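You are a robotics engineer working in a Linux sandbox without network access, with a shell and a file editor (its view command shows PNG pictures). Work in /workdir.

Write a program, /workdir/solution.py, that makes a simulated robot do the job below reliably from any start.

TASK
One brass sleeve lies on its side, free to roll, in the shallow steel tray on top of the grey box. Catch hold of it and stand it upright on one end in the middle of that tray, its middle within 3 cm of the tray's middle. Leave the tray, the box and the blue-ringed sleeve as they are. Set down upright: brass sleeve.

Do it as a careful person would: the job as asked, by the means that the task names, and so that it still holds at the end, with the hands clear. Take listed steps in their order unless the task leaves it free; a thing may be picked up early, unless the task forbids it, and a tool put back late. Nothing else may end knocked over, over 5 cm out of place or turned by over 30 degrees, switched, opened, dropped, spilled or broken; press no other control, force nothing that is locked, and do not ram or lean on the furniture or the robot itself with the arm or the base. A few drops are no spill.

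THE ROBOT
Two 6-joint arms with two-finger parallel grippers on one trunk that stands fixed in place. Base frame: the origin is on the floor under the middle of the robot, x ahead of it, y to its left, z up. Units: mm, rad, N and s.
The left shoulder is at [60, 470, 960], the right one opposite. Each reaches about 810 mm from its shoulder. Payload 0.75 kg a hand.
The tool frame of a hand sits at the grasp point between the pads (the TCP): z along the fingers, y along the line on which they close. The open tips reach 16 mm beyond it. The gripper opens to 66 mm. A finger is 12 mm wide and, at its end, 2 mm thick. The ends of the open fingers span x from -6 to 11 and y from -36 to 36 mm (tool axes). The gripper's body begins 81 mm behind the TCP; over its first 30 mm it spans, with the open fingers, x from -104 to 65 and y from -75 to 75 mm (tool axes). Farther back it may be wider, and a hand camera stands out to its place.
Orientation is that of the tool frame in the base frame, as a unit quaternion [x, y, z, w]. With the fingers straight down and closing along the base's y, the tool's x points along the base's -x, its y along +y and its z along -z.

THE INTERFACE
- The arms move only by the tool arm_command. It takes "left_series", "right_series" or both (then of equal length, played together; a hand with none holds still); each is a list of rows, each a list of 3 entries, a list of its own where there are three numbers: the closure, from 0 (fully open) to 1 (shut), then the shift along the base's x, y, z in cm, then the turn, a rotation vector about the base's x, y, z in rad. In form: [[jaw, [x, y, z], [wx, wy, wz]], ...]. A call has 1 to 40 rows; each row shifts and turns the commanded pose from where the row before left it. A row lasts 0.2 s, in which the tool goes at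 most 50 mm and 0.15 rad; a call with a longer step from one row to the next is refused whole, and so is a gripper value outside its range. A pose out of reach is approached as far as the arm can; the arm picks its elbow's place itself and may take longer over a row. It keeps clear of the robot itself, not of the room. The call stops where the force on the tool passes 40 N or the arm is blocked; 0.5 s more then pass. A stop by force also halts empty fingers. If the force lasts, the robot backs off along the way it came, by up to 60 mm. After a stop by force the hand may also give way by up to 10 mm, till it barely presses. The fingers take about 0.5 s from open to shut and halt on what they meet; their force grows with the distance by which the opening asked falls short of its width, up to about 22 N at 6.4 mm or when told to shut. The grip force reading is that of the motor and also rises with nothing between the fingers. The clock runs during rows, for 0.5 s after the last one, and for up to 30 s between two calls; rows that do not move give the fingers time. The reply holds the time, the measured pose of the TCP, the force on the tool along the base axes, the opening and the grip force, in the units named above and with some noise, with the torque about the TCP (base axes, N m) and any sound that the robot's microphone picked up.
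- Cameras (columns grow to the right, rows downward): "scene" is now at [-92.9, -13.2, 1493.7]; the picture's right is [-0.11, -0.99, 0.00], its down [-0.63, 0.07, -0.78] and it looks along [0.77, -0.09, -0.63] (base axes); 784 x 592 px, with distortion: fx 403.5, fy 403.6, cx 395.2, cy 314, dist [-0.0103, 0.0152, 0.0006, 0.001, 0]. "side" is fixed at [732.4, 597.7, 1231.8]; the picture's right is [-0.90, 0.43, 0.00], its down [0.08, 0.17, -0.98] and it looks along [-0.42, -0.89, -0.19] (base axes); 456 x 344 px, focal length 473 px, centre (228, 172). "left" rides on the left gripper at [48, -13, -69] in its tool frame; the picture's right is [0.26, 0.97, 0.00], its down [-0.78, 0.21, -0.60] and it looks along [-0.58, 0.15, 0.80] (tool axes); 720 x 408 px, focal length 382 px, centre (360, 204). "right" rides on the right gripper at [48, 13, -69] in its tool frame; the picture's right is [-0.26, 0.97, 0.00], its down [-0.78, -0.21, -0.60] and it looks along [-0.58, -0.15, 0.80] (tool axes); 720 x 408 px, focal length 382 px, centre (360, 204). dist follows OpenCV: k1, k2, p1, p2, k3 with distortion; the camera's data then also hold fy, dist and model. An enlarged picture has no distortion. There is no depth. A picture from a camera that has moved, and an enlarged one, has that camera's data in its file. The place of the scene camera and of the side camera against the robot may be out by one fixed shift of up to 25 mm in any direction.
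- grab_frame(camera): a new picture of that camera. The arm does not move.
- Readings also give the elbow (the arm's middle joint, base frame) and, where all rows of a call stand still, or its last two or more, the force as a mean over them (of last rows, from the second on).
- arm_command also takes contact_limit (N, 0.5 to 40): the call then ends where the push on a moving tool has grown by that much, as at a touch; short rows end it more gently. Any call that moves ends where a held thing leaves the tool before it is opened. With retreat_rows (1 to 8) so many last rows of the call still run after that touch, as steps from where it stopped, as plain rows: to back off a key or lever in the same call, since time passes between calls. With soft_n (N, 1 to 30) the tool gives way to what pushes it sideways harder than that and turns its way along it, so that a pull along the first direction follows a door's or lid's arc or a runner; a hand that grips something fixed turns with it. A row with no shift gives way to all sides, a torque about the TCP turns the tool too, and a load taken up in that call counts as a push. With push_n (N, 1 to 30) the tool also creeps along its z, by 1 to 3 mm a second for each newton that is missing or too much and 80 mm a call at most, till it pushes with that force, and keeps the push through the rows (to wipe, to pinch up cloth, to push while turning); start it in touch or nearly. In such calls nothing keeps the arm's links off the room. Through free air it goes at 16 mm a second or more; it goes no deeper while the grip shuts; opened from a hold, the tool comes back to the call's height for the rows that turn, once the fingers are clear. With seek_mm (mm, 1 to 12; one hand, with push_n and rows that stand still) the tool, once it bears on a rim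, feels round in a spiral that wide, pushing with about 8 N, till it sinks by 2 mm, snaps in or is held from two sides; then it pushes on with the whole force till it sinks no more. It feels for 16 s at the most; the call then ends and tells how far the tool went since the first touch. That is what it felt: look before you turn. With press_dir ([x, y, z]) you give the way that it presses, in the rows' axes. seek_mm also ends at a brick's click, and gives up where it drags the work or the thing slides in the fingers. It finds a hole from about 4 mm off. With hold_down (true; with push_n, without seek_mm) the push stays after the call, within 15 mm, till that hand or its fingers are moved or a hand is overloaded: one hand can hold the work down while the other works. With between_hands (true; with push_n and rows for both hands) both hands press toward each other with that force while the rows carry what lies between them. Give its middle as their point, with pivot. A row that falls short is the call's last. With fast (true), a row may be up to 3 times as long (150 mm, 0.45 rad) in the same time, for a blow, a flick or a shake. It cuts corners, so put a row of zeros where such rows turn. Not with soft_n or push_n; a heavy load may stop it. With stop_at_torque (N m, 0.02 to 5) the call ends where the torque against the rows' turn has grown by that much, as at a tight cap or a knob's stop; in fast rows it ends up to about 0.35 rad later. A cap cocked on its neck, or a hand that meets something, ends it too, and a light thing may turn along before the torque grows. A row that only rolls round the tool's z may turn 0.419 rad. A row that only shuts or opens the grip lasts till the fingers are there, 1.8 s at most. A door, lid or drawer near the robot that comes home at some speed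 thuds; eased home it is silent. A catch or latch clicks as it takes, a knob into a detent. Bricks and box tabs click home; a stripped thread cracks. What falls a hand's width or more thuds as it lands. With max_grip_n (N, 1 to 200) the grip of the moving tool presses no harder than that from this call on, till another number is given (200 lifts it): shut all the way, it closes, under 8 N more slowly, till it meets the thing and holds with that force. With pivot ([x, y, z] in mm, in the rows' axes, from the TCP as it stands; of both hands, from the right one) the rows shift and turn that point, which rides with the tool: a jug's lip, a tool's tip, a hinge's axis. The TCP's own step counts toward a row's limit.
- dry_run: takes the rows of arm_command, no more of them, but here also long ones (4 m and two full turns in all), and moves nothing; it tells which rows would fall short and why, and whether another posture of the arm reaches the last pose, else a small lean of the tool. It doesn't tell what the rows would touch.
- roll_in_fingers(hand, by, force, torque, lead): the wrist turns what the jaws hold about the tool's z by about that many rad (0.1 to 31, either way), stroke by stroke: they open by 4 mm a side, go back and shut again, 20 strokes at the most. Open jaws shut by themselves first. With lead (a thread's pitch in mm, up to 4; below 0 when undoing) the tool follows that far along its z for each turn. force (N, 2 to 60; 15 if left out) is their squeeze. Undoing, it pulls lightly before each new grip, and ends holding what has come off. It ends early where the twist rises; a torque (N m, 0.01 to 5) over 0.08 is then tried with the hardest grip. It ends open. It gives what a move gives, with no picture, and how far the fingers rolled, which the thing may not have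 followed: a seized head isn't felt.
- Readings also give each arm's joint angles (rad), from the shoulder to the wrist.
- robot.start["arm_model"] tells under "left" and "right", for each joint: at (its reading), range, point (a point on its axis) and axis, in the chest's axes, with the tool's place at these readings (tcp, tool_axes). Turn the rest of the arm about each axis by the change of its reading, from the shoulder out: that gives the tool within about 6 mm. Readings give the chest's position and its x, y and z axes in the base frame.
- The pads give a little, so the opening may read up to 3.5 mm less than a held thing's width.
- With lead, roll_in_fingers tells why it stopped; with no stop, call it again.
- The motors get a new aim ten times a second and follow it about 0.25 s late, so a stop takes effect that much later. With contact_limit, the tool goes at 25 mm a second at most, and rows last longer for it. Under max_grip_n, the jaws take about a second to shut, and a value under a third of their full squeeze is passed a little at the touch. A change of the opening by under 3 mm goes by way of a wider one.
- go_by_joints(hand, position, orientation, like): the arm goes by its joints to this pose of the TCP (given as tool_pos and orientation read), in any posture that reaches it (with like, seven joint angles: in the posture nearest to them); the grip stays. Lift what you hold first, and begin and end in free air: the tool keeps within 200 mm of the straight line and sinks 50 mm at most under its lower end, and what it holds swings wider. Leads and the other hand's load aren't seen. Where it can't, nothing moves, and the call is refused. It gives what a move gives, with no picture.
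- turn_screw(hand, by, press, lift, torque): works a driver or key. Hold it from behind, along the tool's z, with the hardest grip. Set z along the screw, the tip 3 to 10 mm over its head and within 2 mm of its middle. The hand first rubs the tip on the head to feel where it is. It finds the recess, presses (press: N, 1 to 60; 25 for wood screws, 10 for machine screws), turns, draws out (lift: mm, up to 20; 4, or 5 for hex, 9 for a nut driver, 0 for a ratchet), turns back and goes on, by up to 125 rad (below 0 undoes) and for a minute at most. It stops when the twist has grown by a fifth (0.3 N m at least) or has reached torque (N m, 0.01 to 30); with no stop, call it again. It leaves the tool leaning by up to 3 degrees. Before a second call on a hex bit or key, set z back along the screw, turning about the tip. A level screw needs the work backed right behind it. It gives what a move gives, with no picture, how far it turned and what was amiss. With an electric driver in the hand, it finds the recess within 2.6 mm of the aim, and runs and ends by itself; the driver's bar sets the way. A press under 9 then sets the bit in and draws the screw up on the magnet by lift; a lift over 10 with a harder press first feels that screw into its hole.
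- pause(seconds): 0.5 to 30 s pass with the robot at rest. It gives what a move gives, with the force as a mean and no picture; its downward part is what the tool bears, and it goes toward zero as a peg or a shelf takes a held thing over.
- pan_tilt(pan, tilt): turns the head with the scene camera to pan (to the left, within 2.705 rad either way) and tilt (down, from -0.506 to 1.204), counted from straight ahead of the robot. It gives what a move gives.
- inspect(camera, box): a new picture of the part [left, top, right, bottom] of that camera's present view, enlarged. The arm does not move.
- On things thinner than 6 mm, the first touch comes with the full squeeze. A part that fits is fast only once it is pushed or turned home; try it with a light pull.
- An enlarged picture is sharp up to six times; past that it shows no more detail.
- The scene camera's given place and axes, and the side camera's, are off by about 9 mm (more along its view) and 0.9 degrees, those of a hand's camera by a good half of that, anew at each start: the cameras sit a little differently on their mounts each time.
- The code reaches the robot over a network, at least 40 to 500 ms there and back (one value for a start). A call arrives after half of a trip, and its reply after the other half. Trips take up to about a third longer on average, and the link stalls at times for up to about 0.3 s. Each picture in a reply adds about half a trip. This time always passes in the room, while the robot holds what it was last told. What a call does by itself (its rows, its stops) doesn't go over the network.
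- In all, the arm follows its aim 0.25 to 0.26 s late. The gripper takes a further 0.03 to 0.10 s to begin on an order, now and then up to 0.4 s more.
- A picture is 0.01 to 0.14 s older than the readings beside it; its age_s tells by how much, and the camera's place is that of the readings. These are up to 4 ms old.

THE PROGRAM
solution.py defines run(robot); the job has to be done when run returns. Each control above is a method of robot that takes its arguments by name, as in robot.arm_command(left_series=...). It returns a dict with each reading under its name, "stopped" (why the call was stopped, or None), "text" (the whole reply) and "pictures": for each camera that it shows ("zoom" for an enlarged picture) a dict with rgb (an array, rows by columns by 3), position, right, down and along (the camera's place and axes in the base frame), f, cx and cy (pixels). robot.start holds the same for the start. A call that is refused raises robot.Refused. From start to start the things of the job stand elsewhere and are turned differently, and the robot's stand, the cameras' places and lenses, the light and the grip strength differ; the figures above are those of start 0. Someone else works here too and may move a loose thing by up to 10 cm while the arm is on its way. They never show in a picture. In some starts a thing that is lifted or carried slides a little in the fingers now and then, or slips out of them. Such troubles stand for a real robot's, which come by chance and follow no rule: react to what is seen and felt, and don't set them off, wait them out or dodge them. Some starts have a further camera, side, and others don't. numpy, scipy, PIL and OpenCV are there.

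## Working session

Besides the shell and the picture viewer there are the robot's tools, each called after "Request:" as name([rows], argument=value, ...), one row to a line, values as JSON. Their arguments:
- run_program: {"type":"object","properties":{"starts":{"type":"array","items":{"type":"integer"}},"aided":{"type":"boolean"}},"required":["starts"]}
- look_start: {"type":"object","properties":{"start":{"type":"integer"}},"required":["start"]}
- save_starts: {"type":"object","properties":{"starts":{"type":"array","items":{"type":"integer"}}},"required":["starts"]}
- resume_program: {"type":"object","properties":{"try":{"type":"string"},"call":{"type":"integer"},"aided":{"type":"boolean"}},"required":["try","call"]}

Start 0 reads:
time: 0.0
left_tool_pos: [266.4, 115.2, 1114.7]
left_orientation: [0.001, 1.0, 0.005, -0.003]
left_ft_force: [1.2, -0.3, -0.3]
left_wrist_torque: [0.03, 0.0, -0.03]
left_opening: 65.9
left_grip_force: 0.0
left_joint angles: [1.044, 0.215, 0.0, 1.105, 0.002, 1.833, 1.042]
left_elbow: [121.0, 364.0, 1240.0]
right_tool_pos: [263.9, -120.0, 1142.1]
right_orientation: [-0.001, 1.0, -0.005, -0.002]
right_ft_force: [0.1, 0.6, 1.0]
right_wrist_torque: [-0.01, 0.02, -0.01]
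right_opening: 65.9
right_grip_force: 0.1
right_joint angles: [1.044, 0.229, 0.0, 0.991, 0.0, 1.934, 1.04]
right_elbow: [123.3, -360.8, 1239.2]
chest position: [0.0, 0.0, 959.9]
chest axes: [[1.0, 0.0, 0.0], [0.0, 1.0, 0.0], [0.0, 0.0, 1.0]]
head pan, tilt: [-0.115, 0.682]
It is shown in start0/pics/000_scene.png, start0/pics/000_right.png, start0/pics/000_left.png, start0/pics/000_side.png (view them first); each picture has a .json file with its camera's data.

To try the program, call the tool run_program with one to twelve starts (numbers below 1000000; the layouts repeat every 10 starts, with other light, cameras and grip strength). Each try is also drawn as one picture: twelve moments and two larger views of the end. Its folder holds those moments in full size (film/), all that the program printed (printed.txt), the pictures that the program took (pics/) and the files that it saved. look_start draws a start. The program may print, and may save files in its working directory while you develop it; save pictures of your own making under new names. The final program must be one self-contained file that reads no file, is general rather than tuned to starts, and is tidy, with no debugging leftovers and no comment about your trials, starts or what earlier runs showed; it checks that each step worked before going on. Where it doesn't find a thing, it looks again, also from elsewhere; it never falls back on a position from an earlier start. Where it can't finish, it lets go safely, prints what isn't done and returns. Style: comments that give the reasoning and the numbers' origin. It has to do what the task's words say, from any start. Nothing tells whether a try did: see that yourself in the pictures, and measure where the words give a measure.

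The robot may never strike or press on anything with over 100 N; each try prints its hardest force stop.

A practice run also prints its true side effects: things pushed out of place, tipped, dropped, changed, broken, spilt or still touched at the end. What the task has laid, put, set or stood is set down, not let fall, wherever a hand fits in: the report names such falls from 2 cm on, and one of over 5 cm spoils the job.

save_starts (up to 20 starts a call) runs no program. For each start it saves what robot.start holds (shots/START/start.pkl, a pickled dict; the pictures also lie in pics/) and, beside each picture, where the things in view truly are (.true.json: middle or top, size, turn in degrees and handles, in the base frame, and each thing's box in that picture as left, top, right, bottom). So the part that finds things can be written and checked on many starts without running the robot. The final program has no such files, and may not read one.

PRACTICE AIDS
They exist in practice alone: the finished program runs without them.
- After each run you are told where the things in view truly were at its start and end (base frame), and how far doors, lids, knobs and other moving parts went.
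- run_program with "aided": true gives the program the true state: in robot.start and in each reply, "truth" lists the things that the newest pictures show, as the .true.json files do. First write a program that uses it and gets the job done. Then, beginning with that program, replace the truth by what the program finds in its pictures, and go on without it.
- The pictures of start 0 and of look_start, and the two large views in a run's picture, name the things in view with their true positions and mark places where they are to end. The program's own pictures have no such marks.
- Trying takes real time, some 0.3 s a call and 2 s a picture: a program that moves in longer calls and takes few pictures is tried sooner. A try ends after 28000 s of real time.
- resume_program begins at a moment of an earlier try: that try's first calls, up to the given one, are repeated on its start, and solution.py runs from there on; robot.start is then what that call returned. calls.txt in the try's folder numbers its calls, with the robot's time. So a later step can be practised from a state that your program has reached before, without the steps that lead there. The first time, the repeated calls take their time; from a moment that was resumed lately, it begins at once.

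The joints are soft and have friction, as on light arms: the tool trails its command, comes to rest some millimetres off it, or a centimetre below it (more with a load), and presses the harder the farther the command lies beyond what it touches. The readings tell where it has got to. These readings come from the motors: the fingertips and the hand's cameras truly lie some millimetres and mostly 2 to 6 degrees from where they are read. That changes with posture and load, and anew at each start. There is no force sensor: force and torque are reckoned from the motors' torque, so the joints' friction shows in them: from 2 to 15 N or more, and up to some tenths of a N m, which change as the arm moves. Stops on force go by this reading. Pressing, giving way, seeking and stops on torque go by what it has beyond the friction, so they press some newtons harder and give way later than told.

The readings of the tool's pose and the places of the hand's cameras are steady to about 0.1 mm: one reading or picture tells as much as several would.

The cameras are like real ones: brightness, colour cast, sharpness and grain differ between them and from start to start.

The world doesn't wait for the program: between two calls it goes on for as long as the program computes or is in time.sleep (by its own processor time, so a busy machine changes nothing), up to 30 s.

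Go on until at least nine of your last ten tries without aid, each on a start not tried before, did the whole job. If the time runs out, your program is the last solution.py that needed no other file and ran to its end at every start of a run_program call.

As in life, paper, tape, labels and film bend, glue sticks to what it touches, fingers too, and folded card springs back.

```bash
cd /workdir; ls -laR . | head -60; cat start0/pics/*.json; nproc; python3 -c "import cv2, numpy, scipy; print(cv2.__version__, numpy.__version__, scipy.__version__)"
```

```text
.:
total 16
drwxr-xr-x  4 agent agent 4096 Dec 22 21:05 .
drwxr-xr-x 22 root  root  4096 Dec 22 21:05 ..
drwxr-xr-x  2 agent agent 4096 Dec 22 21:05 pics
drwxr-xr-x  3 agent agent 4096 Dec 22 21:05 start0

./pics:
total 8
drwxr-xr-x 2 agent agent 4096 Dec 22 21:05 .
drwxr-xr-x 4 agent agent 4096 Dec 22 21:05 ..

./start0:
total 12
drwxr-xr-x 3 agent agent 4096 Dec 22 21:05 .
drwxr-xr-x 4 agent agent 4096 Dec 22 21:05 ..
drwxr-xr-x 2 agent agent 4096 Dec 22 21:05 pics

./start0/pics:
total 1712
drwxr-xr-x 2 agent agent   4096 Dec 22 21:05 .
drwxr-xr-x 3 agent agent   4096 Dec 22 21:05 ..
-rw-r--r-- 1 agent agent    193 Jan  1  1970 000_left.json
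-rw-r--r-- 1 agent agent 342336 Jan  1  1970 000_left.png
-rw-r--r-- 1 agent agent    198 Jan  1  1970 000_right.json
-rw-r--r-- 1 agent agent 429237 Jan  1  1970 000_right.png
-rw-r--r-- 1 agent agent    272 Jan  1  1970 000_scene.json
-rw-r--r-- 1 agent agent 709477 Jan  1  1970 000_scene.png
-rw-r--r-- 1 agent agent    195 Jan  1  1970 000_side.json
-rw-r--r-- 1 agent agent 238256 Jan  1  1970 000_side.png
{"position": [219.1, 102.0, 1183.7], "right": [-0.2557, 0.9667, 0.013], "down": [0.7798, 0.1983, 0.5939], "along": [0.5716, 0.162, -0.8044], "f": 382.5, "cx": 360.0, "cy": 204.0, "age_s": 0.02}{"position": [216.2, -106.3, 1211.9], "right": [0.2527, 0.9675, -0.0103], "down": [0.7798, -0.1973, 0.594], "along": [0.5727, -0.1581, -0.8044], "f": 382.5, "cx": 360.0, "cy": 204.0, "age_s": 0.033}{"position": [-92.9, -13.2, 1493.7], "right": [-0.1149, -0.9934, 0.0], "down": [-0.627, 0.0725, -0.7757], "along": [0.7705, -0.0892, -0.6311], "f": 403.5, "cx": 395.2, "cy": 314.0, "fy": 403.6, "dist": [-0.0103, 0.0152, 0.0006, 0.001, 0], "model": "radial", "age_s": 0.05}{"position": [732.4, 597.7, 1231.8], "right": [-0.9049, 0.4257, 0.0], "down": [0.0818, 0.1738, -0.9814], "along": [-0.4177, -0.888, -0.1921], "f": 472.6, "cx": 228.0, "cy": 172.0, "age_s": 0.051}2
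4.12.0 2.3.5 1.16.1
```

View /workdir/start0/pics/000_scene.png

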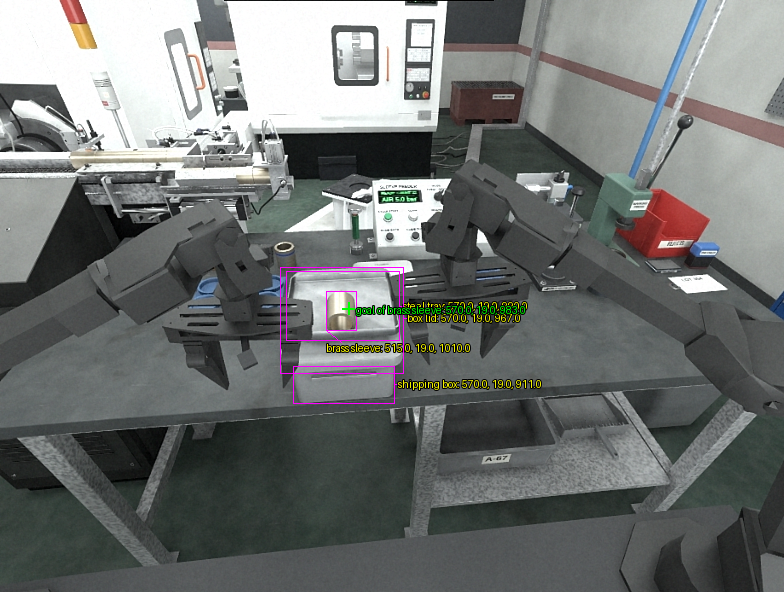

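View /workdir/start0/pics/000_right.png

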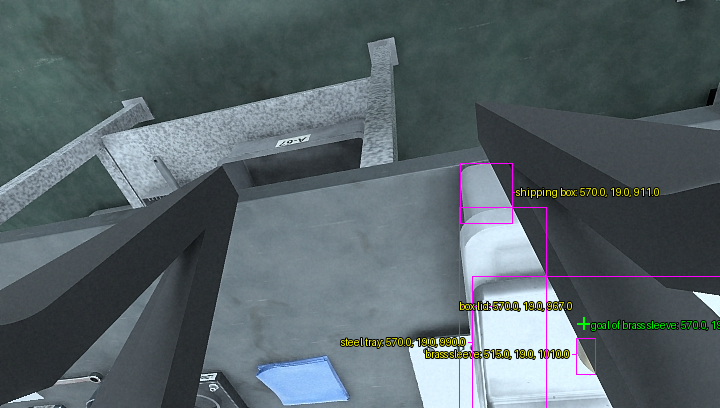

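View /workdir/start0/pics/000_left.png

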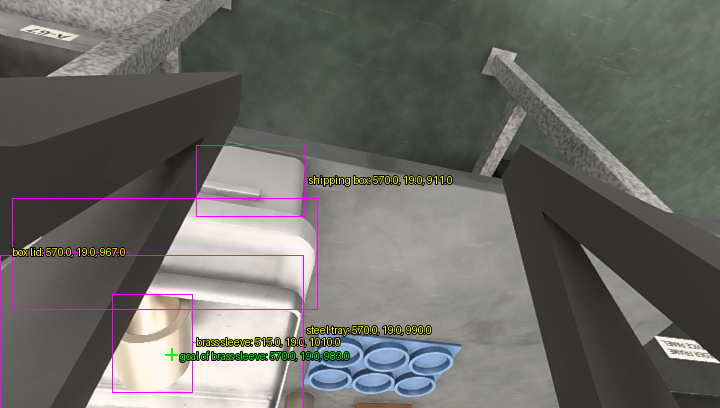

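View /workdir/start0/pics/000_side.png

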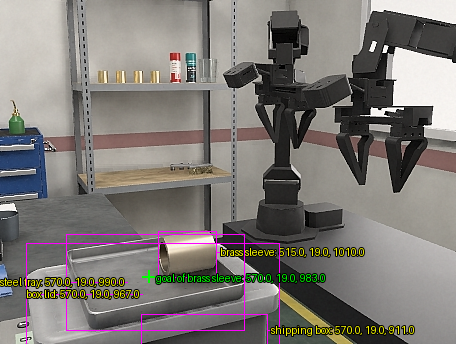

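Request:
save_starts(starts=[0,1,2,3,4,5,6,7,8,9,10,11,12,13,14,15,16,17,18,19])

```text
shots/0: start.pkl, pics/000_scene.true.json, pics/000_right.true.json, pics/000_left.true.json, pics/000_side.true.json
shots/1: start.pkl, pics/000_scene.true.json, pics/000_right.true.json, pics/000_left.true.json, pics/000_side.true.json
shots/2: start.pkl, pics/000_scene.true.json, pics/000_right.true.json, pics/000_left.true.json, pics/000_side.true.json
shots/3: start.pkl, pics/000_scene.true.json, pics/000_right.true.json, pics/000_left.true.json, pics/000_side.true.json
shots/4: start.pkl, pics/000_scene.true.json, pics/000_right.true.json, pics/000_left.true.json, pics/000_side.true.json
shots/5: start.pkl, pics/000_scene.true.json, pics/000_right.true.json, pics/000_left.true.json, pics/000_side.true.json
shots/6: start.pkl, pics/000_scene.true.json, pics/000_right.true.json, pics/000_left.true.json, pics/000_side.true.json
shots/7: start.pkl, pics/000_scene.true.json, pics/000_right.true.json, pics/000_left.true.json, pics/000_side.true.json
shots/8: start.pkl, pics/000_scene.true.json, pics/000_right.true.json, pics/000_left.true.json, pics/000_side.true.json
shots/9: start.pkl, pics/000_scene.true.json, pics/000_right.true.json, pics/000_left.true.json, pics/000_side.true.json
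shots/10: start.pkl, pics/000_scene.true.json, pics/000_right.true.json, pics/000_left.true.json, pics/000_side.true.json
shots/11: start.pkl, pics/000_scene.true.json, pics/000_right.true.json, pics/000_left.true.json, pics/000_side.true.json
shots/12: start.pkl, pics/000_scene.true.json, pics/000_right.true.json, pics/000_left.true.json, pics/000_side.true.json
shots/13: start.pkl, pics/000_scene.true.json, pics/000_right.true.json, pics/000_left.true.json, pics/000_side.true.json
shots/14: start.pkl, pics/000_scene.true.json, pics/000_right.true.json, pics/000_left.true.json, pics/000_side.true.json
shots/15: start.pkl, pics/000_scene.true.json, pics/000_right.true.json, pics/000_left.true.json, pics/000_side.true.json
shots/16: start.pkl, pics/000_scene.true.json, pics/000_right.true.json, pics/000_left.true.json, pics/000_side.true.json
shots/17: start.pkl, pics/000_scene.true.json, pics/000_right.true.json, pics/000_left.true.json, pics/000_side.true.json
shots/18: start.pkl, pics/000_scene.true.json, pics/000_right.true.json, pics/000_left.true.json, pics/000_side.true.json
shots/19: start.pkl, pics/000_scene.true.json, pics/000_right.true.json, pics/000_left.true.json, pics/000_side.true.json
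```

```bash
cd /workdir; ls shots/0 shots/0/pics; cat shots/0/pics/000_scene.true.json; echo; cat shots/0/pics/000_side.true.json; echo; python3 -c "
import pickle
s=pickle.load(open('shots/0/start.pkl','rb'))
for k,v in s.items():
    if k=='pictures':
        for c,p in v.items(): print(c,{a:(b.shape if a=='rgb' else b) for a,b in p.items()})
    else: print(k,repr(v))
"
```

```text
shots/0:
pics
start.pkl

shots/0/pics:
000_left.json
000_left.png
000_left.true.json
000_right.json
000_right.png
000_right.true.json
000_scene.json
000_scene.png
000_scene.true.json
000_side.json
000_side.png
000_side.true.json
{"time_s": 0.0, "things": [{"name": "brass sleeve", "centre": [515.0, 19.0, 1010.0], "size": [53.0, 53.0, 67.0], "yaw": -90.0, "tilt": 90, "foot_top_z": [983.0, 1037.0], "box": [326, 291, 356, 330]}, {"name": "blank tray", "top": [570.0, 19.0, 983.0], "size": [209.0, 184.0], "yaw": -90.0}, {"name": "steel tray", "centre": [570.0, 19.0, 990.0], "size": [215.0, 190.0, 22.0], "yaw": -90.0, "tilt": 0, "foot_top_z": [979.0, 1001.0], "box": [286, 271, 399, 340]}, {"name": "box lid", "centre": [570.0, 19.0, 967.0], "size": [300.0, 220.0, 24.0], "yaw": 0.0, "tilt": 0, "foot_top_z": [956.0, 979.0], "box": [280, 267, 403, 373]}, {"name": "shipping box", "centre": [570.0, 19.0, 911.0], "size": [291.0, 211.0, 122.0], "yaw": 0.0, "tilt": 0, "foot_top_z": [850.0, 972.0], "box": [293, 366, 394, 403]}]}
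{"time_s": 0.0, "things": [{"name": "brass sleeve", "centre": [515.0, 19.0, 1010.0], "size": [53.0, 53.0, 67.0], "yaw": -90.0, "tilt": 90, "foot_top_z": [983.0, 1037.0], "box": [158, 231, 216, 277]}, {"name": "blank tray", "top": [570.0, 19.0, 983.0], "size": [209.0, 184.0], "yaw": -90.0}, {"name": "steel tray", "centre": [570.0, 19.0, 990.0], "size": [215.0, 190.0, 22.0], "yaw": -90.0, "tilt": 0, "foot_top_z": [979.0, 1001.0], "box": [66, 234, 244, 330]}, {"name": "box lid", "centre": [570.0, 19.0, 967.0], "size": [300.0, 220.0, 24.0], "yaw": 0.0, "tilt": 0, "foot_top_z": [956.0, 979.0], "box": [26, 243, 279, 344]}, {"name": "shipping box", "centre": [570.0, 19.0, 911.0], "size": [291.0, 211.0, 122.0], "yaw": 0.0, "tilt": 0, "foot_top_z": [850.0, 972.0], "box": [141, 314, 267, 344]}]}
stopped None
text 'time: 0.0\nleft_tool_pos: [266.4, 115.2, 1114.7]\nleft_orientation: [0.001, 1.0, 0.005, -0.003]\nleft_ft_force: [1.2, -0.3, -0.3]\nleft_wrist_torque: [0.03, 0.0, -0.03]\nleft_opening: 65.9\nleft_grip_force: 0.0\nleft_joint angles: [1.044, 0.215, 0.0, 1.105, 0.002, 1.833, 1.042]\nleft_elbow: [121.0, 364.0, 1240.0]\nright_tool_pos: [263.9, -120.0, 1142.1]\nright_orientation: [-0.001, 1.0, -0.005, -0.002]\nright_ft_force: [0.1, 0.6, 1.0]\nright_wrist_torque: [-0.01, 0.02, -0.01]\nright_opening: 65.9\nright_grip_force: 0.1\nright_joint angles: [1.044, 0.229, 0.0, 0.991, 0.0, 1.934, 1.04]\nright_elbow: [123.3, -360.8, 1239.2]\nchest position: [0.0, 0.0, 959.9]\nchest axes: [[1.0, 0.0, 0.0], [0.0, 1.0, 0.0], [0.0, 0.0, 1.0]]\nhead pan, tilt: [-0.115, 0.682]'
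time 0.0
left_tool_pos [266.4, 115.2, 1114.7]
left_orientation [0.001, 1.0, 0.005, -0.003]
left_ft_force [1.2, -0.3, -0.3]
left_wrist_torque [0.03, 0.0, -0.03]
left_opening 65.9
left_grip_force 0.0
left_joint angles [1.044, 0.215, 0.0, 1.105, 0.002, 1.833, 1.042]
left_elbow [121.0, 364.0, 1240.0]
right_tool_pos [263.9, -120.0, 1142.1]
right_orientation [-0.001, 1.0, -0.005, -0.002]
right_ft_force [0.1, 0.6, 1.0]
right_wrist_torque [-0.01, 0.02, -0.01]
right_opening 65.9
right_grip_force 0.1
right_joint angles [1.044, 0.229, 0.0, 0.991, 0.0, 1.934, 1.04]
right_elbow [123.3, -360.8, 1239.2]
chest position [0.0, 0.0, 959.9]
chest axes [[1.0, 0.0, 0.0], [0.0, 1.0, 0.0], [0.0, 0.0, 1.0]]
head pan, tilt [-0.115, 0.682]
scene {'position': array([ -92.9,  -13.2, 1493.7]), 'right': array([-0.1149, -0.9934,  0.    ]), 'down': array([-0.627 ,  0.0725, -0.7757]), 'along': array([ 0.7705, -0.0892, -0.6311]), 'f': 403.5, 'cx': 395.2, 'cy': 314.0, 'fy': 403.6, 'dist': array([-0.0103,  0.0152,  0.0006,  0.001 ,  0.    ]), 'model': 'radial', 'age_s': 0.05, 'rgb': (592, 784, 3)}
right {'position': array([ 216.2, -106.3, 1211.9]), 'right': array([ 0.2527,  0.9675, -0.0103]), 'down': array([ 0.7798, -0.1973,  0.594 ]), 'along': array([ 0.5727, -0.1581, -0.8044]), 'f': 382.5, 'cx': 360.0, 'cy': 204.0, 'age_s': 0.033, 'rgb': (408, 720, 3)}
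left {'position': array([ 219.1,  102. , 1183.7]), 'right': array([-0.2557,  0.9667,  0.013 ]), 'down': array([0.7798, 0.1983, 0.5939]), 'along': array([ 0.5716,  0.162 , -0.8044]), 'f': 382.5, 'cx': 360.0, 'cy': 204.0, 'age_s': 0.02, 'rgb': (408, 720, 3)}
side {'position': array([ 732.4,  597.7, 1231.8]), 'right': array([-0.9049,  0.4257,  0.    ]), 'down': array([ 0.0818,  0.1738, -0.9814]), 'along': array([-0.4177, -0.888 , -0.1921]), 'f': 472.6, 'cx': 228.0, 'cy': 172.0, 'age_s': 0.051, 'rgb': (344, 456, 3)}
arm_model {'left': {'at': [1.04353, 0.2152, 0.0, 1.10567, 0.00105, 1.83329, 1.04196], 'range': [[-3.05433, 3.05433], [-1.81514, 1.22173], [0.0, 0.0], [0.03491, 3.10669], [-3.05433, 3.05433], [-1.8326, 2.19911], [-3.05433, 3.05433]], 'point': [[60.0, 470.0, -48.0], [60.0, 470.0, 0.0], [60.0, 470.0, 0.0], [121.5, 364.4, 280.4], [219.0, 196.9, 329.8], [267.7, 113.2, 354.6], [267.0, 114.2, 249.8]], 'axis': [[0.0, 0.0, -1.0], [0.8642, 0.5031, 0.0], [0.0, 0.0, 0.0], [0.8642, 0.5031, 0.0], [-0.4875, 0.8374, -0.2474], [0.8643, 0.5029, -0.001], [0.0072, -0.0104, 0.9999]], 'slides': [False, False, False, False, False, False, False], 'tcp': [266.4, 115.2, 154.8], 'tool_axes': [[-1.0, 0.0011, 0.0064], [0.0011, 0.9999, 0.0104], [-0.0064, 0.0104, -0.9999]]}, 'right': {'at': [1.04301, 0.22811, 0.0, 0.9917, 0.00035, 1.93382, 1.04004], 'range': [[-3.05433, 3.05433], [-1.81514, 1.22173], [0.0, 0.0], [0.03491, 3.10669], [-3.05433, 3.05433], [-1.8326, 2.19911], [-3.05433, 3.05433]], 'point': [[60.0, -470.0, -48.1], [60.0, -470.0, 0.0], [60.0, -470.0, 0.0], [123.4, -361.3, 278.8], [218.0, -199.0, 347.5], [265.3, -117.9, 381.9], [264.6, -119.0, 277.2]], 'axis': [[0.0, 0.0, 1.0], [-0.8639, 0.5037, 0.0], [0.0, 0.0, 0.0], [-0.8639, 0.5037, 0.0], [0.473, 0.8112, 0.3438], [-0.864, 0.5036,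 0.0004], [-0.0064, -0.0102, -0.9999]], 'slides': [False, False, False, False, False, False, False], 'tcp': [264.1, -120.0, 182.2], 'tool_axes': [[-1.0, -0.0022, 0.0056], [-0.0022, 0.9999, -0.0102], [-0.0056, -0.0102, -0.9999]]}}
```

```bash
cd /workdir; cat > tab.py <<'E'
import pickle,json,sys,os
import numpy as np
for i in sorted(int(x) for x in os.listdir('shots')):
    s=pickle.load(open(f'shots/{i}/start.pkl','rb'))
    th={}
    for c in s['pictures']:
        for t in json.load(open(f'shots/{i}/pics/000_{c}.true.json'))['things']: th[t['name']]=t
    print(i,list(s['pictures']),s['head pan, tilt'],s['pictures']['scene']['position'],s['pictures']['scene']['f'],s['pictures']['scene']['rgb'].shape,s['chest position'],s['left_tool_pos'],s['right_tool_pos'],s['pictures']['left']['f'])
    for n,t in th.items():
        print('    ',n,t.get('centre',t.get('top')),t['size'],t['yaw'],t.get('tilt'),t.get('foot_top_z'))
E
python3 tab.py
python3 -c "
from PIL import Image
for k in range(2):
    W=Image.new('RGB',(784*2,592*3))
    for j in range(5):
        i=k*5+j
        im=Image.open(f'shots/{i}/pics/000_scene.png'); W.paste(im,((j%2)*784,(j//2)*592))
    W.save(f'pics/m{k}.png')
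"
```

```text
0 ['scene', 'right', 'left', 'side'] [-0.115, 0.682] [ -92.9  -13.2 1493.7] 403.5 (592, 784, 3) [0.0, 0.0, 959.9] [266.4, 115.2, 1114.7] [263.9, -120.0, 1142.1] 382.5
     brass sleeve [515.0, 19.0, 1010.0] [53.0, 53.0, 67.0] -90.0 90 [983.0, 1037.0]
     blank tray [570.0, 19.0, 983.0] [209.0, 184.0] -90.0 None None
     steel tray [570.0, 19.0, 990.0] [215.0, 190.0, 22.0] -90.0 0 [979.0, 1001.0]
     box lid [570.0, 19.0, 967.0] [300.0, 220.0, 24.0] 0.0 0 [956.0, 979.0]
     shipping box [570.0, 19.0, 911.0] [291.0, 211.0, 122.0] 0.0 0 [850.0, 972.0]
1 ['scene', 'right', 'left', 'side'] [0.307, 0.81] [-105.8   32.1 1479.7] 369.7 (592, 784, 3) [-0.1, -0.1, 960.1] [258.7, 131.4, 1115.0] [262.1, -124.4, 1115.2] 382.5
     brass sleeve [434.0, 0.0, 1010.0] [53.0, 53.0, 67.0] -90.0 90 [983.0, 1037.0]
     blank tray [489.0, 0.0, 983.0] [209.0, 184.0] -90.0 None None
     steel tray [489.0, 0.0, 990.0] [215.0, 190.0, 22.0] -90.0 0 [979.0, 1001.0]
     box lid [489.0, 0.0, 967.0] [300.0, 220.0, 24.0] 0.0 0 [956.0, 979.0]
     shipping box [489.0, 0.0, 911.0] [291.0, 211.0, 122.0] 0.0 0 [850.0, 972.0]
2 ['scene', 'right', 'left', 'side'] [0.171, 0.562] [ -87.3   20.6 1508.1] 413.1 (592, 784, 3) [-0.0, -0.0, 960.1] [260.7, 127.7, 1115.3] [276.6, -87.2, 1114.3] 382.5
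     brass sleeve [465.0, 6.0, 1010.0] [53.0, 53.0, 67.0] -90.0 90 [983.0, 1037.0]
     blank tray [520.0, 6.0, 983.0] [209.0, 184.0] -90.0 None None
     steel tray [520.0, 6.0, 990.0] [215.0, 190.0, 22.0] -90.0 0 [979.0, 1001.0]
     box lid [520.0, 6.0, 967.0] [300.0, 220.0, 24.0] 0.0 0 [956.0, 979.0]
     shipping box [520.0, 6.0, 911.0] [291.0, 211.0, 122.0] 0.0 0 [850.0, 972.0]
3 ['scene', 'right', 'left', 'side'] [0.023, 0.646] [ -90.     2.6 1498. ] 395.0 (592, 784, 3) [0.0, -0.1, 959.9] [273.1, 99.1, 1114.3] [306.3, -178.0, 1115.3] 382.5
     brass sleeve [465.0, -34.0, 1010.0] [53.0, 53.0, 67.0] -90.0 90 [983.0, 1037.0]
     blank tray [520.0, -34.0, 983.0] [209.0, 184.0] -90.0 None None
     steel tray [520.0, -34.0, 990.0] [215.0, 190.0, 22.0] -90.0 0 [979.0, 1001.0]
     box lid [520.0, -34.0, 967.0] [300.0, 220.0, 24.0] 0.0 0 [956.0, 979.0]
     shipping box [520.0, -34.0, 911.0] [291.0, 211.0, 122.0] 0.0 0 [850.0, 972.0]Traceback (most recent call last):
  File "/workdir/tab.py", line 10, in <module>
    print('    ',n,t.get('centre',t.get('top')),t['size'],t['yaw'],t.get('tilt'),t.get('foot_top_z'))
                                                ~^^^^^^^^
KeyError: 'size'
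```

View /workdir/pics/m0.png

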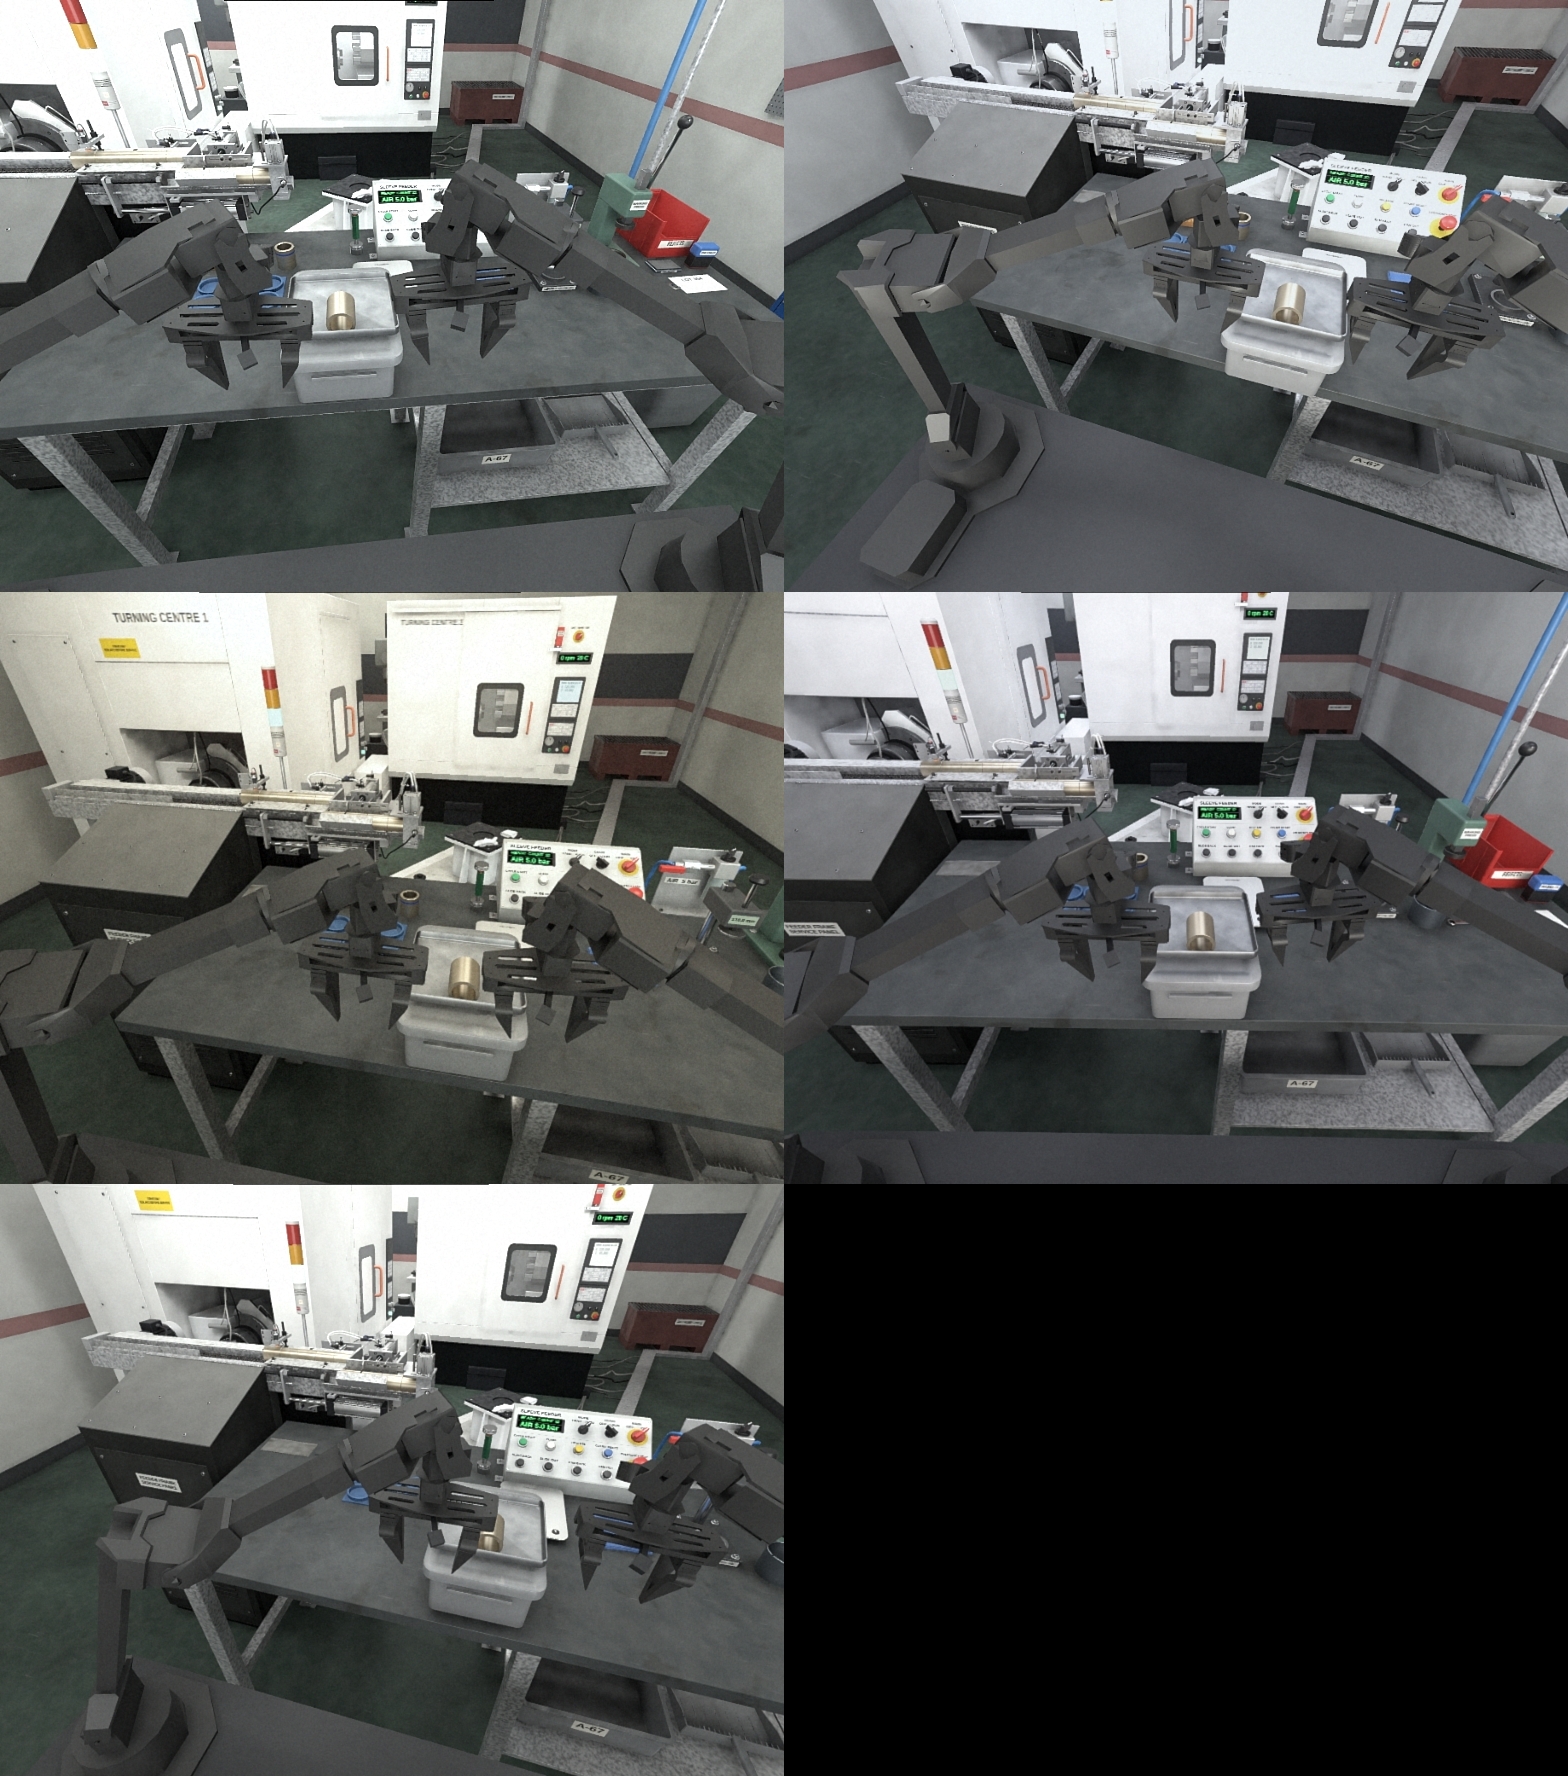

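View /workdir/pics/m1.png

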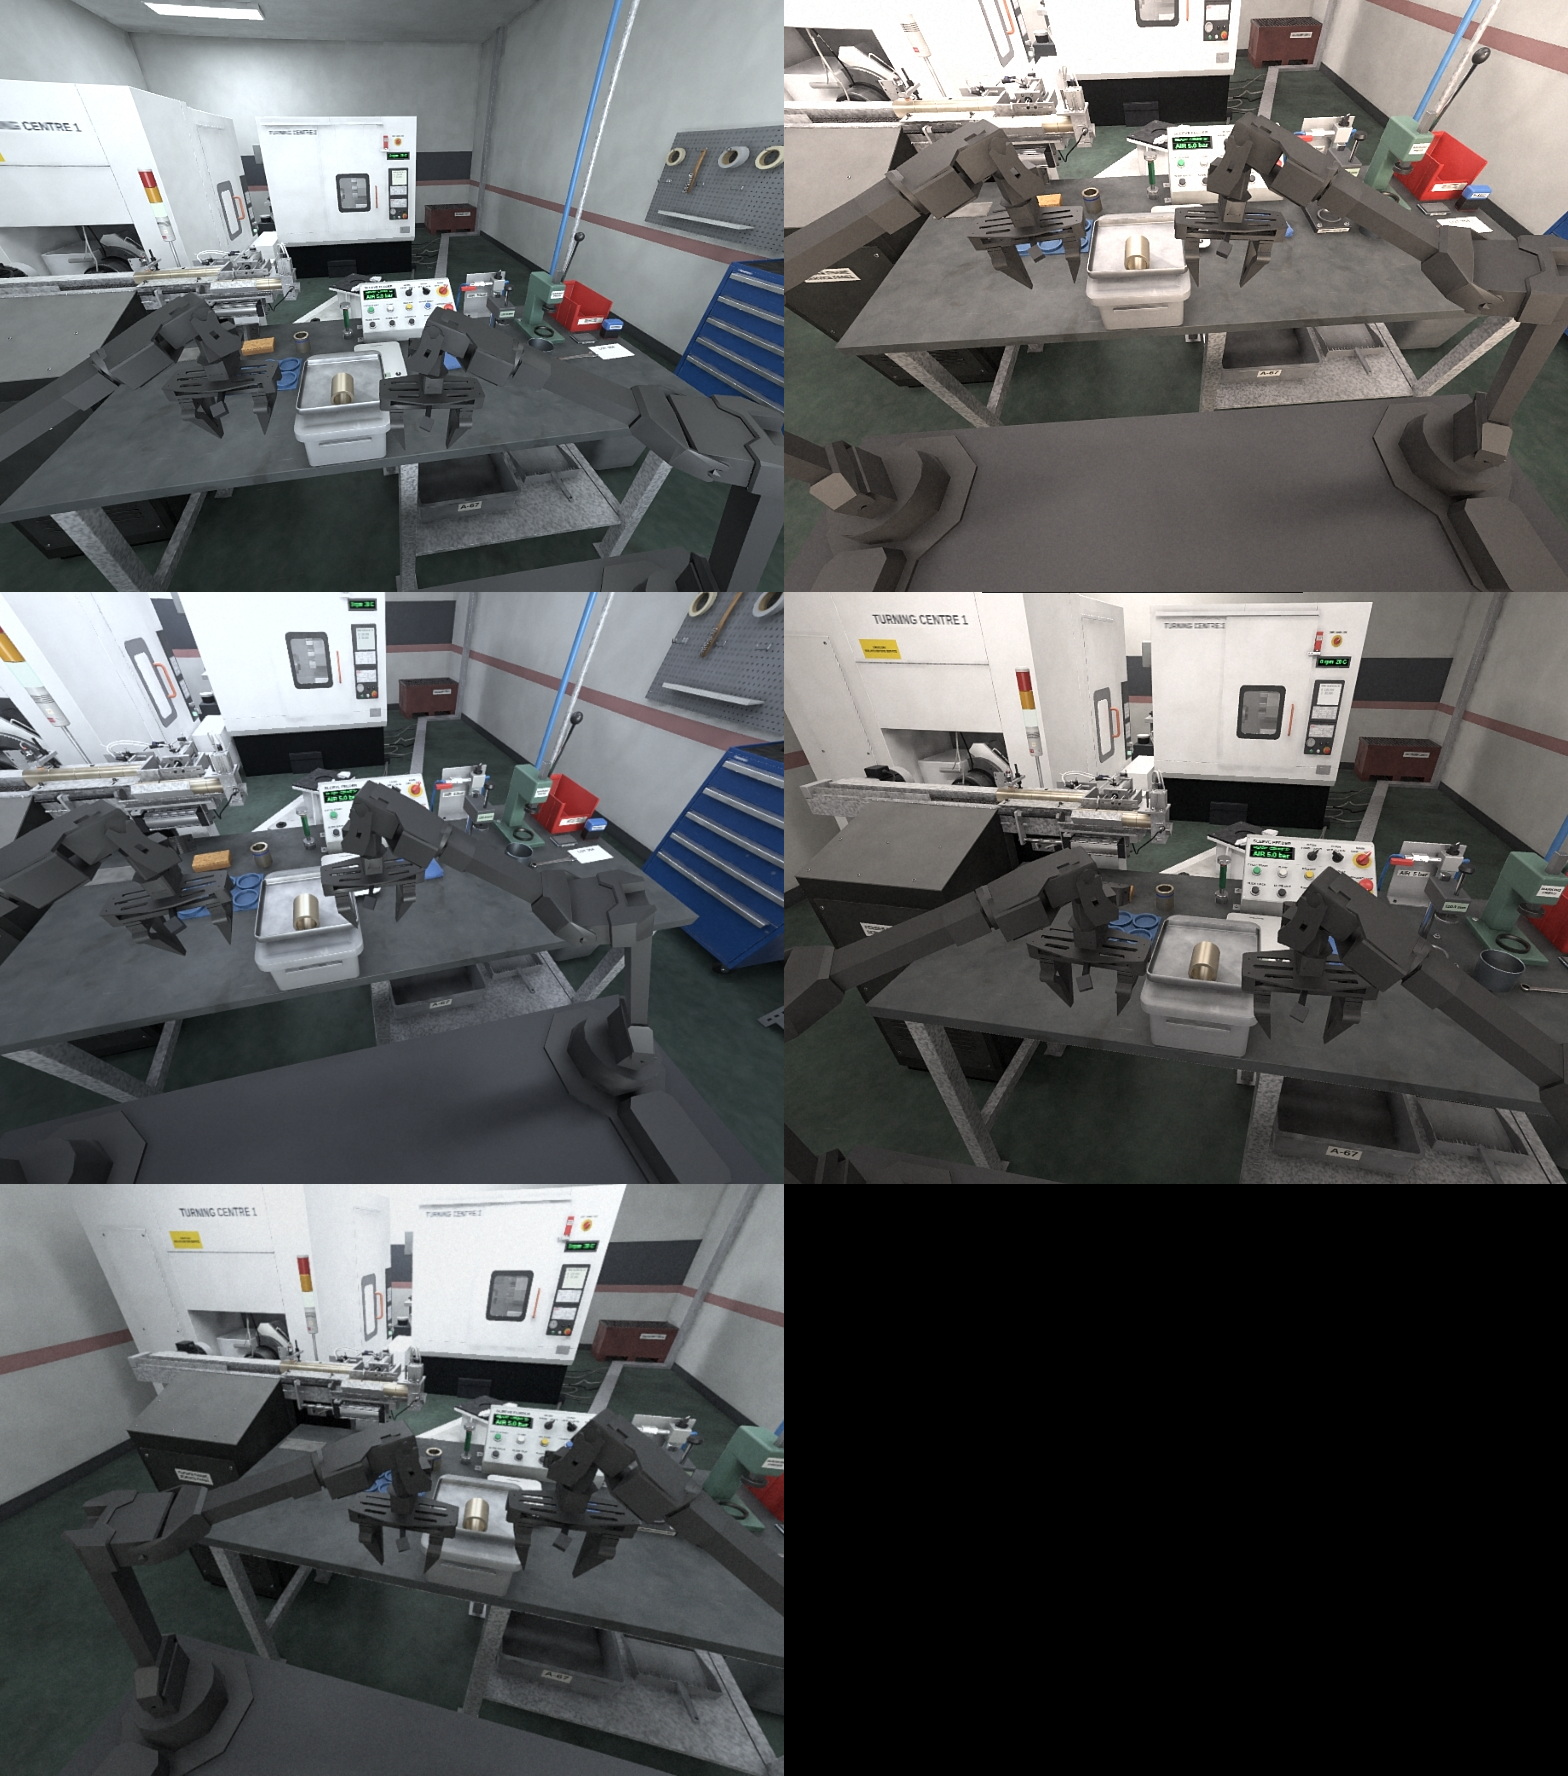

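```bash
cd /workdir; cat > tab.py <<'E'
import pickle,json,sys,os
import numpy as np
for i in sorted(int(x) for x in os.listdir('shots')):
    s=pickle.load(open(f'shots/{i}/start.pkl','rb'))
    th={}
    for c in s['pictures']:
        for t in json.load(open(f'shots/{i}/pics/000_{c}.true.json'))['things']: th[t['name']]=t
    print(i,list(s['pictures']),s['head pan, tilt'],s['pictures']['scene']['f'],s['left_tool_pos'],s['right_tool_pos'],s['pictures']['left']['f'], s['pictures'].get('side',{}).get('position'))
    for n,t in th.items():
        if n in('brass sleeve','steel tray'):
            print('    ',n,t.get('centre',t.get('top')),t.get('size'),t.get('yaw'),t.get('tilt'),t.get('foot_top_z'))
        elif n not in ('blank tray','box lid','shipping box'): print('       ',t)
E
python3 tab.py
```

```text
0 ['scene', 'right', 'left', 'side'] [-0.115, 0.682] 403.5 [266.4, 115.2, 1114.7] [263.9, -120.0, 1142.1] 382.5 [ 732.4  597.7 1231.8]
     brass sleeve [515.0, 19.0, 1010.0] [53.0, 53.0, 67.0] -90.0 90 [983.0, 1037.0]
     steel tray [570.0, 19.0, 990.0] [215.0, 190.0, 22.0] -90.0 0 [979.0, 1001.0]
1 ['scene', 'right', 'left', 'side'] [0.307, 0.81] 369.7 [258.7, 131.4, 1115.0] [262.1, -124.4, 1115.2] 382.5 [ 894.1 -408.3 1288.6]
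     brass sleeve [434.0, 0.0, 1010.0] [53.0, 53.0, 67.0] -90.0 90 [983.0, 1037.0]
     steel tray [489.0, 0.0, 990.0] [215.0, 190.0, 22.0] -90.0 0 [979.0, 1001.0]
2 ['scene', 'right', 'left', 'side'] [0.171, 0.562] 413.1 [260.7, 127.7, 1115.3] [276.6, -87.2, 1114.3] 382.5 [1067.4  -99.8 1292.9]
     brass sleeve [465.0, 6.0, 1010.0] [53.0, 53.0, 67.0] -90.0 90 [983.0, 1037.0]
     steel tray [520.0, 6.0, 990.0] [215.0, 190.0, 22.0] -90.0 0 [979.0, 1001.0]
3 ['scene', 'right', 'left', 'side'] [0.023, 0.646] 395.0 [273.1, 99.1, 1114.3] [306.3, -178.0, 1115.3] 382.5 [ 495.8  571.7 1328.3]
     brass sleeve [465.0, -34.0, 1010.0] [53.0, 53.0, 67.0] -90.0 90 [983.0, 1037.0]
     steel tray [520.0, -34.0, 990.0] [215.0, 190.0, 22.0] -90.0 0 [979.0, 1001.0]
        {'name': 'parts scale tare button', 'centre': [679.0, -199.0, 869.0], 'handles': [[679.0, -199.0, 871.0]], 'moves': 'slides', 'axis': [0.0, 0.0, -1.0], 'now': -0.0, 'shut_open': [0.0, 2.0]}
4 ['scene', 'right', 'left', 'side'] [0.267, 0.628] 396.8 [277.3, 85.4, 1135.8] [314.2, -164.5, 1114.9] 382.5 [ 818.2  851.6 1438.3]
     brass sleeve [490.0, 0.0, 1010.0] [53.0, 53.0, 67.0] -90.0 90 [983.0, 1037.0]
     steel tray [545.0, 0.0, 990.0] [215.0, 190.0, 22.0] -90.0 0 [979.0, 1001.0]
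5 ['scene', 'right', 'left', 'side'] [-0.15, 0.506] 316.7 [305.8, 179.7, 1145.8] [266.5, -114.3, 1115.2] 382.5 [1116.8  -43.7 1272.2]
     brass sleeve [515.0, 33.0, 1010.0] [53.0, 53.0, 67.0] -90.0 90 [983.0, 1037.0]
     steel tray [570.0, 33.0, 990.0] [215.0, 190.0, 22.0] -90.0 0 [979.0, 1001.0]
6 ['scene', 'right', 'left', 'side'] [-0.075, 0.878] 335.8 [300.3, 188.6, 1115.4] [279.9, -78.6, 1114.7] 382.5 [ 554.9  646.  1367.7]
     brass sleeve [465.0, 63.0, 1010.0] [53.0, 53.0, 67.0] -90.0 90 [983.0, 1037.0]
     steel tray [520.0, 63.0, 990.0] [215.0, 190.0, 22.0] -90.0 0 [979.0, 1001.0]
7 ['scene', 'right', 'left', 'side'] [-0.208, 0.784] 313.6 [286.4, 209.4, 1116.0] [282.4, -67.4, 1113.7] 382.5 [ 955.4 -206.7 1311. ]
     brass sleeve [415.0, 69.0, 1010.0] [53.0, 53.0, 67.0] -90.0 90 [983.0, 1037.0]
     steel tray [470.0, 69.0, 990.0] [215.0, 190.0, 22.0] -90.0 0 [979.0, 1001.0]
        {'name': 'parts scale tare button', 'centre': [629.0, -96.0, 869.0], 'handles': [[629.0, -96.0, 871.0]], 'moves': 'slides', 'axis': [0.0, 0.0, -1.0], 'now': -0.0, 'shut_open': [0.0, 2.0]}
8 ['scene', 'right', 'left', 'side'] [0.18, 0.565] 415.0 [285.9, 209.7, 1116.3] [283.8, -61.1, 1114.0] 382.5 [ 797.9  629.6 1292.3]
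     brass sleeve [515.0, 81.0, 1010.0] [53.0, 53.0, 67.0] -90.0 90 [983.0, 1037.0]
     steel tray [570.0, 81.0, 990.0] [215.0, 190.0, 22.0] -90.0 0 [979.0, 1001.0]
9 ['scene', 'right', 'left', 'side'] [0.258, 0.644] 348.1 [259.5, 129.9, 1114.5] [278.8, -81.7, 1137.9] 382.5 [1107.1  -80.7 1295.8]
     brass sleeve [515.0, 22.0, 1010.0] [53.0, 53.0, 67.0] -90.0 90 [983.0, 1037.0]
     steel tray [570.0, 22.0, 990.0] [215.0, 190.0, 22.0] -90.0 0 [979.0, 1001.0]
10 ['scene', 'right', 'left', 'side'] [-0.084, 0.679] 426.2 [261.2, 127.0, 1141.7] [276.0, -89.2, 1113.9] 382.5 [1116.1  -92.3 1253.8]
     brass sleeve [515.0, 19.0, 1010.0] [53.0, 53.0, 67.0] -90.0 90 [983.0, 1037.0]
     steel tray [570.0, 19.0, 990.0] [215.0, 190.0, 22.0] -90.0 0 [979.0, 1001.0]
11 ['scene', 'right', 'left', 'side'] [0.227, 0.705] 425.9 [259.2, 130.8, 1145.9] [312.7, -166.9, 1115.1] 382.5 [1385.8 -130.4 1301.6]
     brass sleeve [434.0, 0.0, 1010.0] [53.0, 53.0, 67.0] -90.0 90 [983.0, 1037.0]
     steel tray [489.0, 0.0, 990.0] [215.0, 190.0, 22.0] -90.0 0 [979.0, 1001.0]
        {'name': 'parts scale tare button', 'centre': [648.0, -165.0, 869.0], 'handles': [[648.0, -165.0, 871.0]], 'moves': 'slides', 'axis': [0.0, 0.0, -1.0], 'now': -0.0, 'shut_open': [0.0, 2.0], 'box': [158, 332, 169, 339]}
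12 ['scene', 'right', 'left', 'side'] [-0.042, 0.778] 419.4 [266.4, 115.9, 1115.0] [277.2, -85.4, 1114.4] 382.5 [1075.1   53.  1291.9]
     brass sleeve [465.0, 6.0, 1010.0] [53.0, 53.0, 67.0] -90.0 90 [983.0, 1037.0]
     steel tray [520.0, 6.0, 990.0] [215.0, 190.0, 22.0] -90.0 0 [979.0, 1001.0]
13 ['scene', 'right', 'left', 'side'] [-0.155, 0.586] 416.9 [271.4, 103.8, 1114.4] [263.4, -119.8, 1115.0] 382.5 [ 595.5  602.1 1276. ]
     brass sleeve [465.0, -34.0, 1010.0] [53.0, 53.0, 67.0] -90.0 90 [983.0, 1037.0]
     steel tray [520.0, -34.0, 990.0] [215.0, 190.0, 22.0] -90.0 0 [979.0, 1001.0]
14 ['scene', 'right', 'left', 'side'] [-0.08, 0.721] 378.4 [265.9, 116.8, 1114.7] [274.6, -93.9, 1114.0] 382.5 [ 682.1  605.  1302.7]
     brass sleeve [490.0, 0.0, 1010.0] [53.0, 53.0, 67.0] -90.0 90 [983.0, 1037.0]
     steel tray [545.0, 0.0, 990.0] [215.0, 190.0, 22.0] -90.0 0 [979.0, 1001.0]
15 ['scene', 'right', 'left', 'side'] [-0.093, 0.621] 398.7 [260.3, 128.6, 1115.1] [276.7, -87.1, 1114.6] 382.5 [ 970.7 -387.5 1278.8]
     brass sleeve [515.0, 33.0, 1010.0] [53.0, 53.0, 67.0] -90.0 90 [983.0, 1037.0]
     steel tray [570.0, 33.0, 990.0] [215.0, 190.0, 22.0] -90.0 0 [979.0, 1001.0]
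16 ['scene', 'right', 'left', 'side'] [0.005, 0.496] 378.5 [314.3, 165.4, 1115.0] [280.3, -76.7, 1114.1] 382.5 [ 473.6  679.3 1250.1]
     brass sleeve [465.0, 63.0, 1010.0] [53.0, 53.0, 67.0] -90.0 90 [983.0, 1037.0]
     steel tray [520.0, 63.0, 990.0] [215.0, 190.0, 22.0] -90.0 0 [979.0, 1001.0]
17 ['scene', 'right', 'left', 'side'] [0.358, 0.96] 336.9 [302.9, 184.8, 1154.0] [283.8, -61.5, 1113.3] 382.5 [ 850.6 -347.7 1339.7]
     brass sleeve [415.0, 69.0, 1010.0] [53.0, 53.0, 67.0] -90.0 90 [983.0, 1037.0]
     steel tray [470.0, 69.0, 990.0] [215.0, 190.0, 22.0] -90.0 0 [979.0, 1001.0]
        {'name': 'parts scale tare button', 'centre': [629.0, -96.0, 869.0], 'handles': [[629.0, -96.0, 871.0]], 'moves': 'slides', 'axis': [0.0, 0.0, -1.0], 'now': -0.0, 'shut_open': [0.0, 2.0]}
18 ['scene', 'right', 'left', 'side'] [0.112, 0.73] 365.8 [297.7, 192.6, 1116.1] [276.8, -85.7, 1114.2] 382.5 [ 902.6 -433.1 1237.3]
     brass sleeve [515.0, 81.0, 1010.0] [53.0, 53.0, 67.0] -90.0 90 [983.0, 1037.0]
     steel tray [570.0, 81.0, 990.0] [215.0, 190.0, 22.0] -90.0 0 [979.0, 1001.0]
19 ['scene', 'right', 'left', 'side'] [-0.241, 0.606] 319.4 [266.4, 115.1, 1114.4] [274.0, -95.8, 1114.5] 382.5 [ 795.2 -520.7 1360.4]
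     brass sleeve [515.0, 22.0, 1010.0] [53.0, 53.0, 67.0] -90.0 90 [983.0, 1037.0]
     steel tray [570.0, 22.0, 990.0] [215.0, 190.0, 22.0] -90.0 0 [979.0, 1001.0]
```

```bash
cd /workdir; cat > solution.py <<'E'
import numpy as np
def show(r):
    for t in r.get('truth',[]) if not isinstance(r.get('truth'),dict) else r['truth'].get('things',[]):
        if t['name'] in('brass sleeve',): print(r.get('time'),t)
def run(robot):
    print(robot.start.get('truth'))
    print([m for m in dir(robot)])
    for k in range(4):
        r=robot.grab_frame(camera='scene'); show(r)
        if k==0: print({a:b for a,b in r.items() if a!='pictures'})
        r=robot.pause(seconds=0.5+k)
    print({a:b for a,b in r.items() if a!='pictures'})
    r=robot.arm_command(left_series=[[0,[0,3,0.5],[0,0,0]]]*5,right_series=[[0,[0,-3,0.5],[0,0,0]]]*5)
    print({a:b for a,b in r.items() if a!='pictures'}, list(r['pictures']))
    r=robot.pan_tilt(pan=0,tilt=0.68)
    print({a:b for a,b in r.items() if a!='pictures'}, list(r['pictures']))
    r=robot.inspect(camera='scene',box=[292,230,492,380])
    print({a:b for a,b in r.items() if a!='pictures'}, {c:{a:(b.shape if a=='rgb' else b) for a,b in p.items()} for c,p in r['pictures'].items()})
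    r=robot.dry_run(left_series=[[0,[25,-25,0],[0,0,0]],[0,[0,0,0],[0,-1.5,0]],[0,[0,0,0],[0,3,0]]])
    print(r)
E
```

```text
(no output)
```

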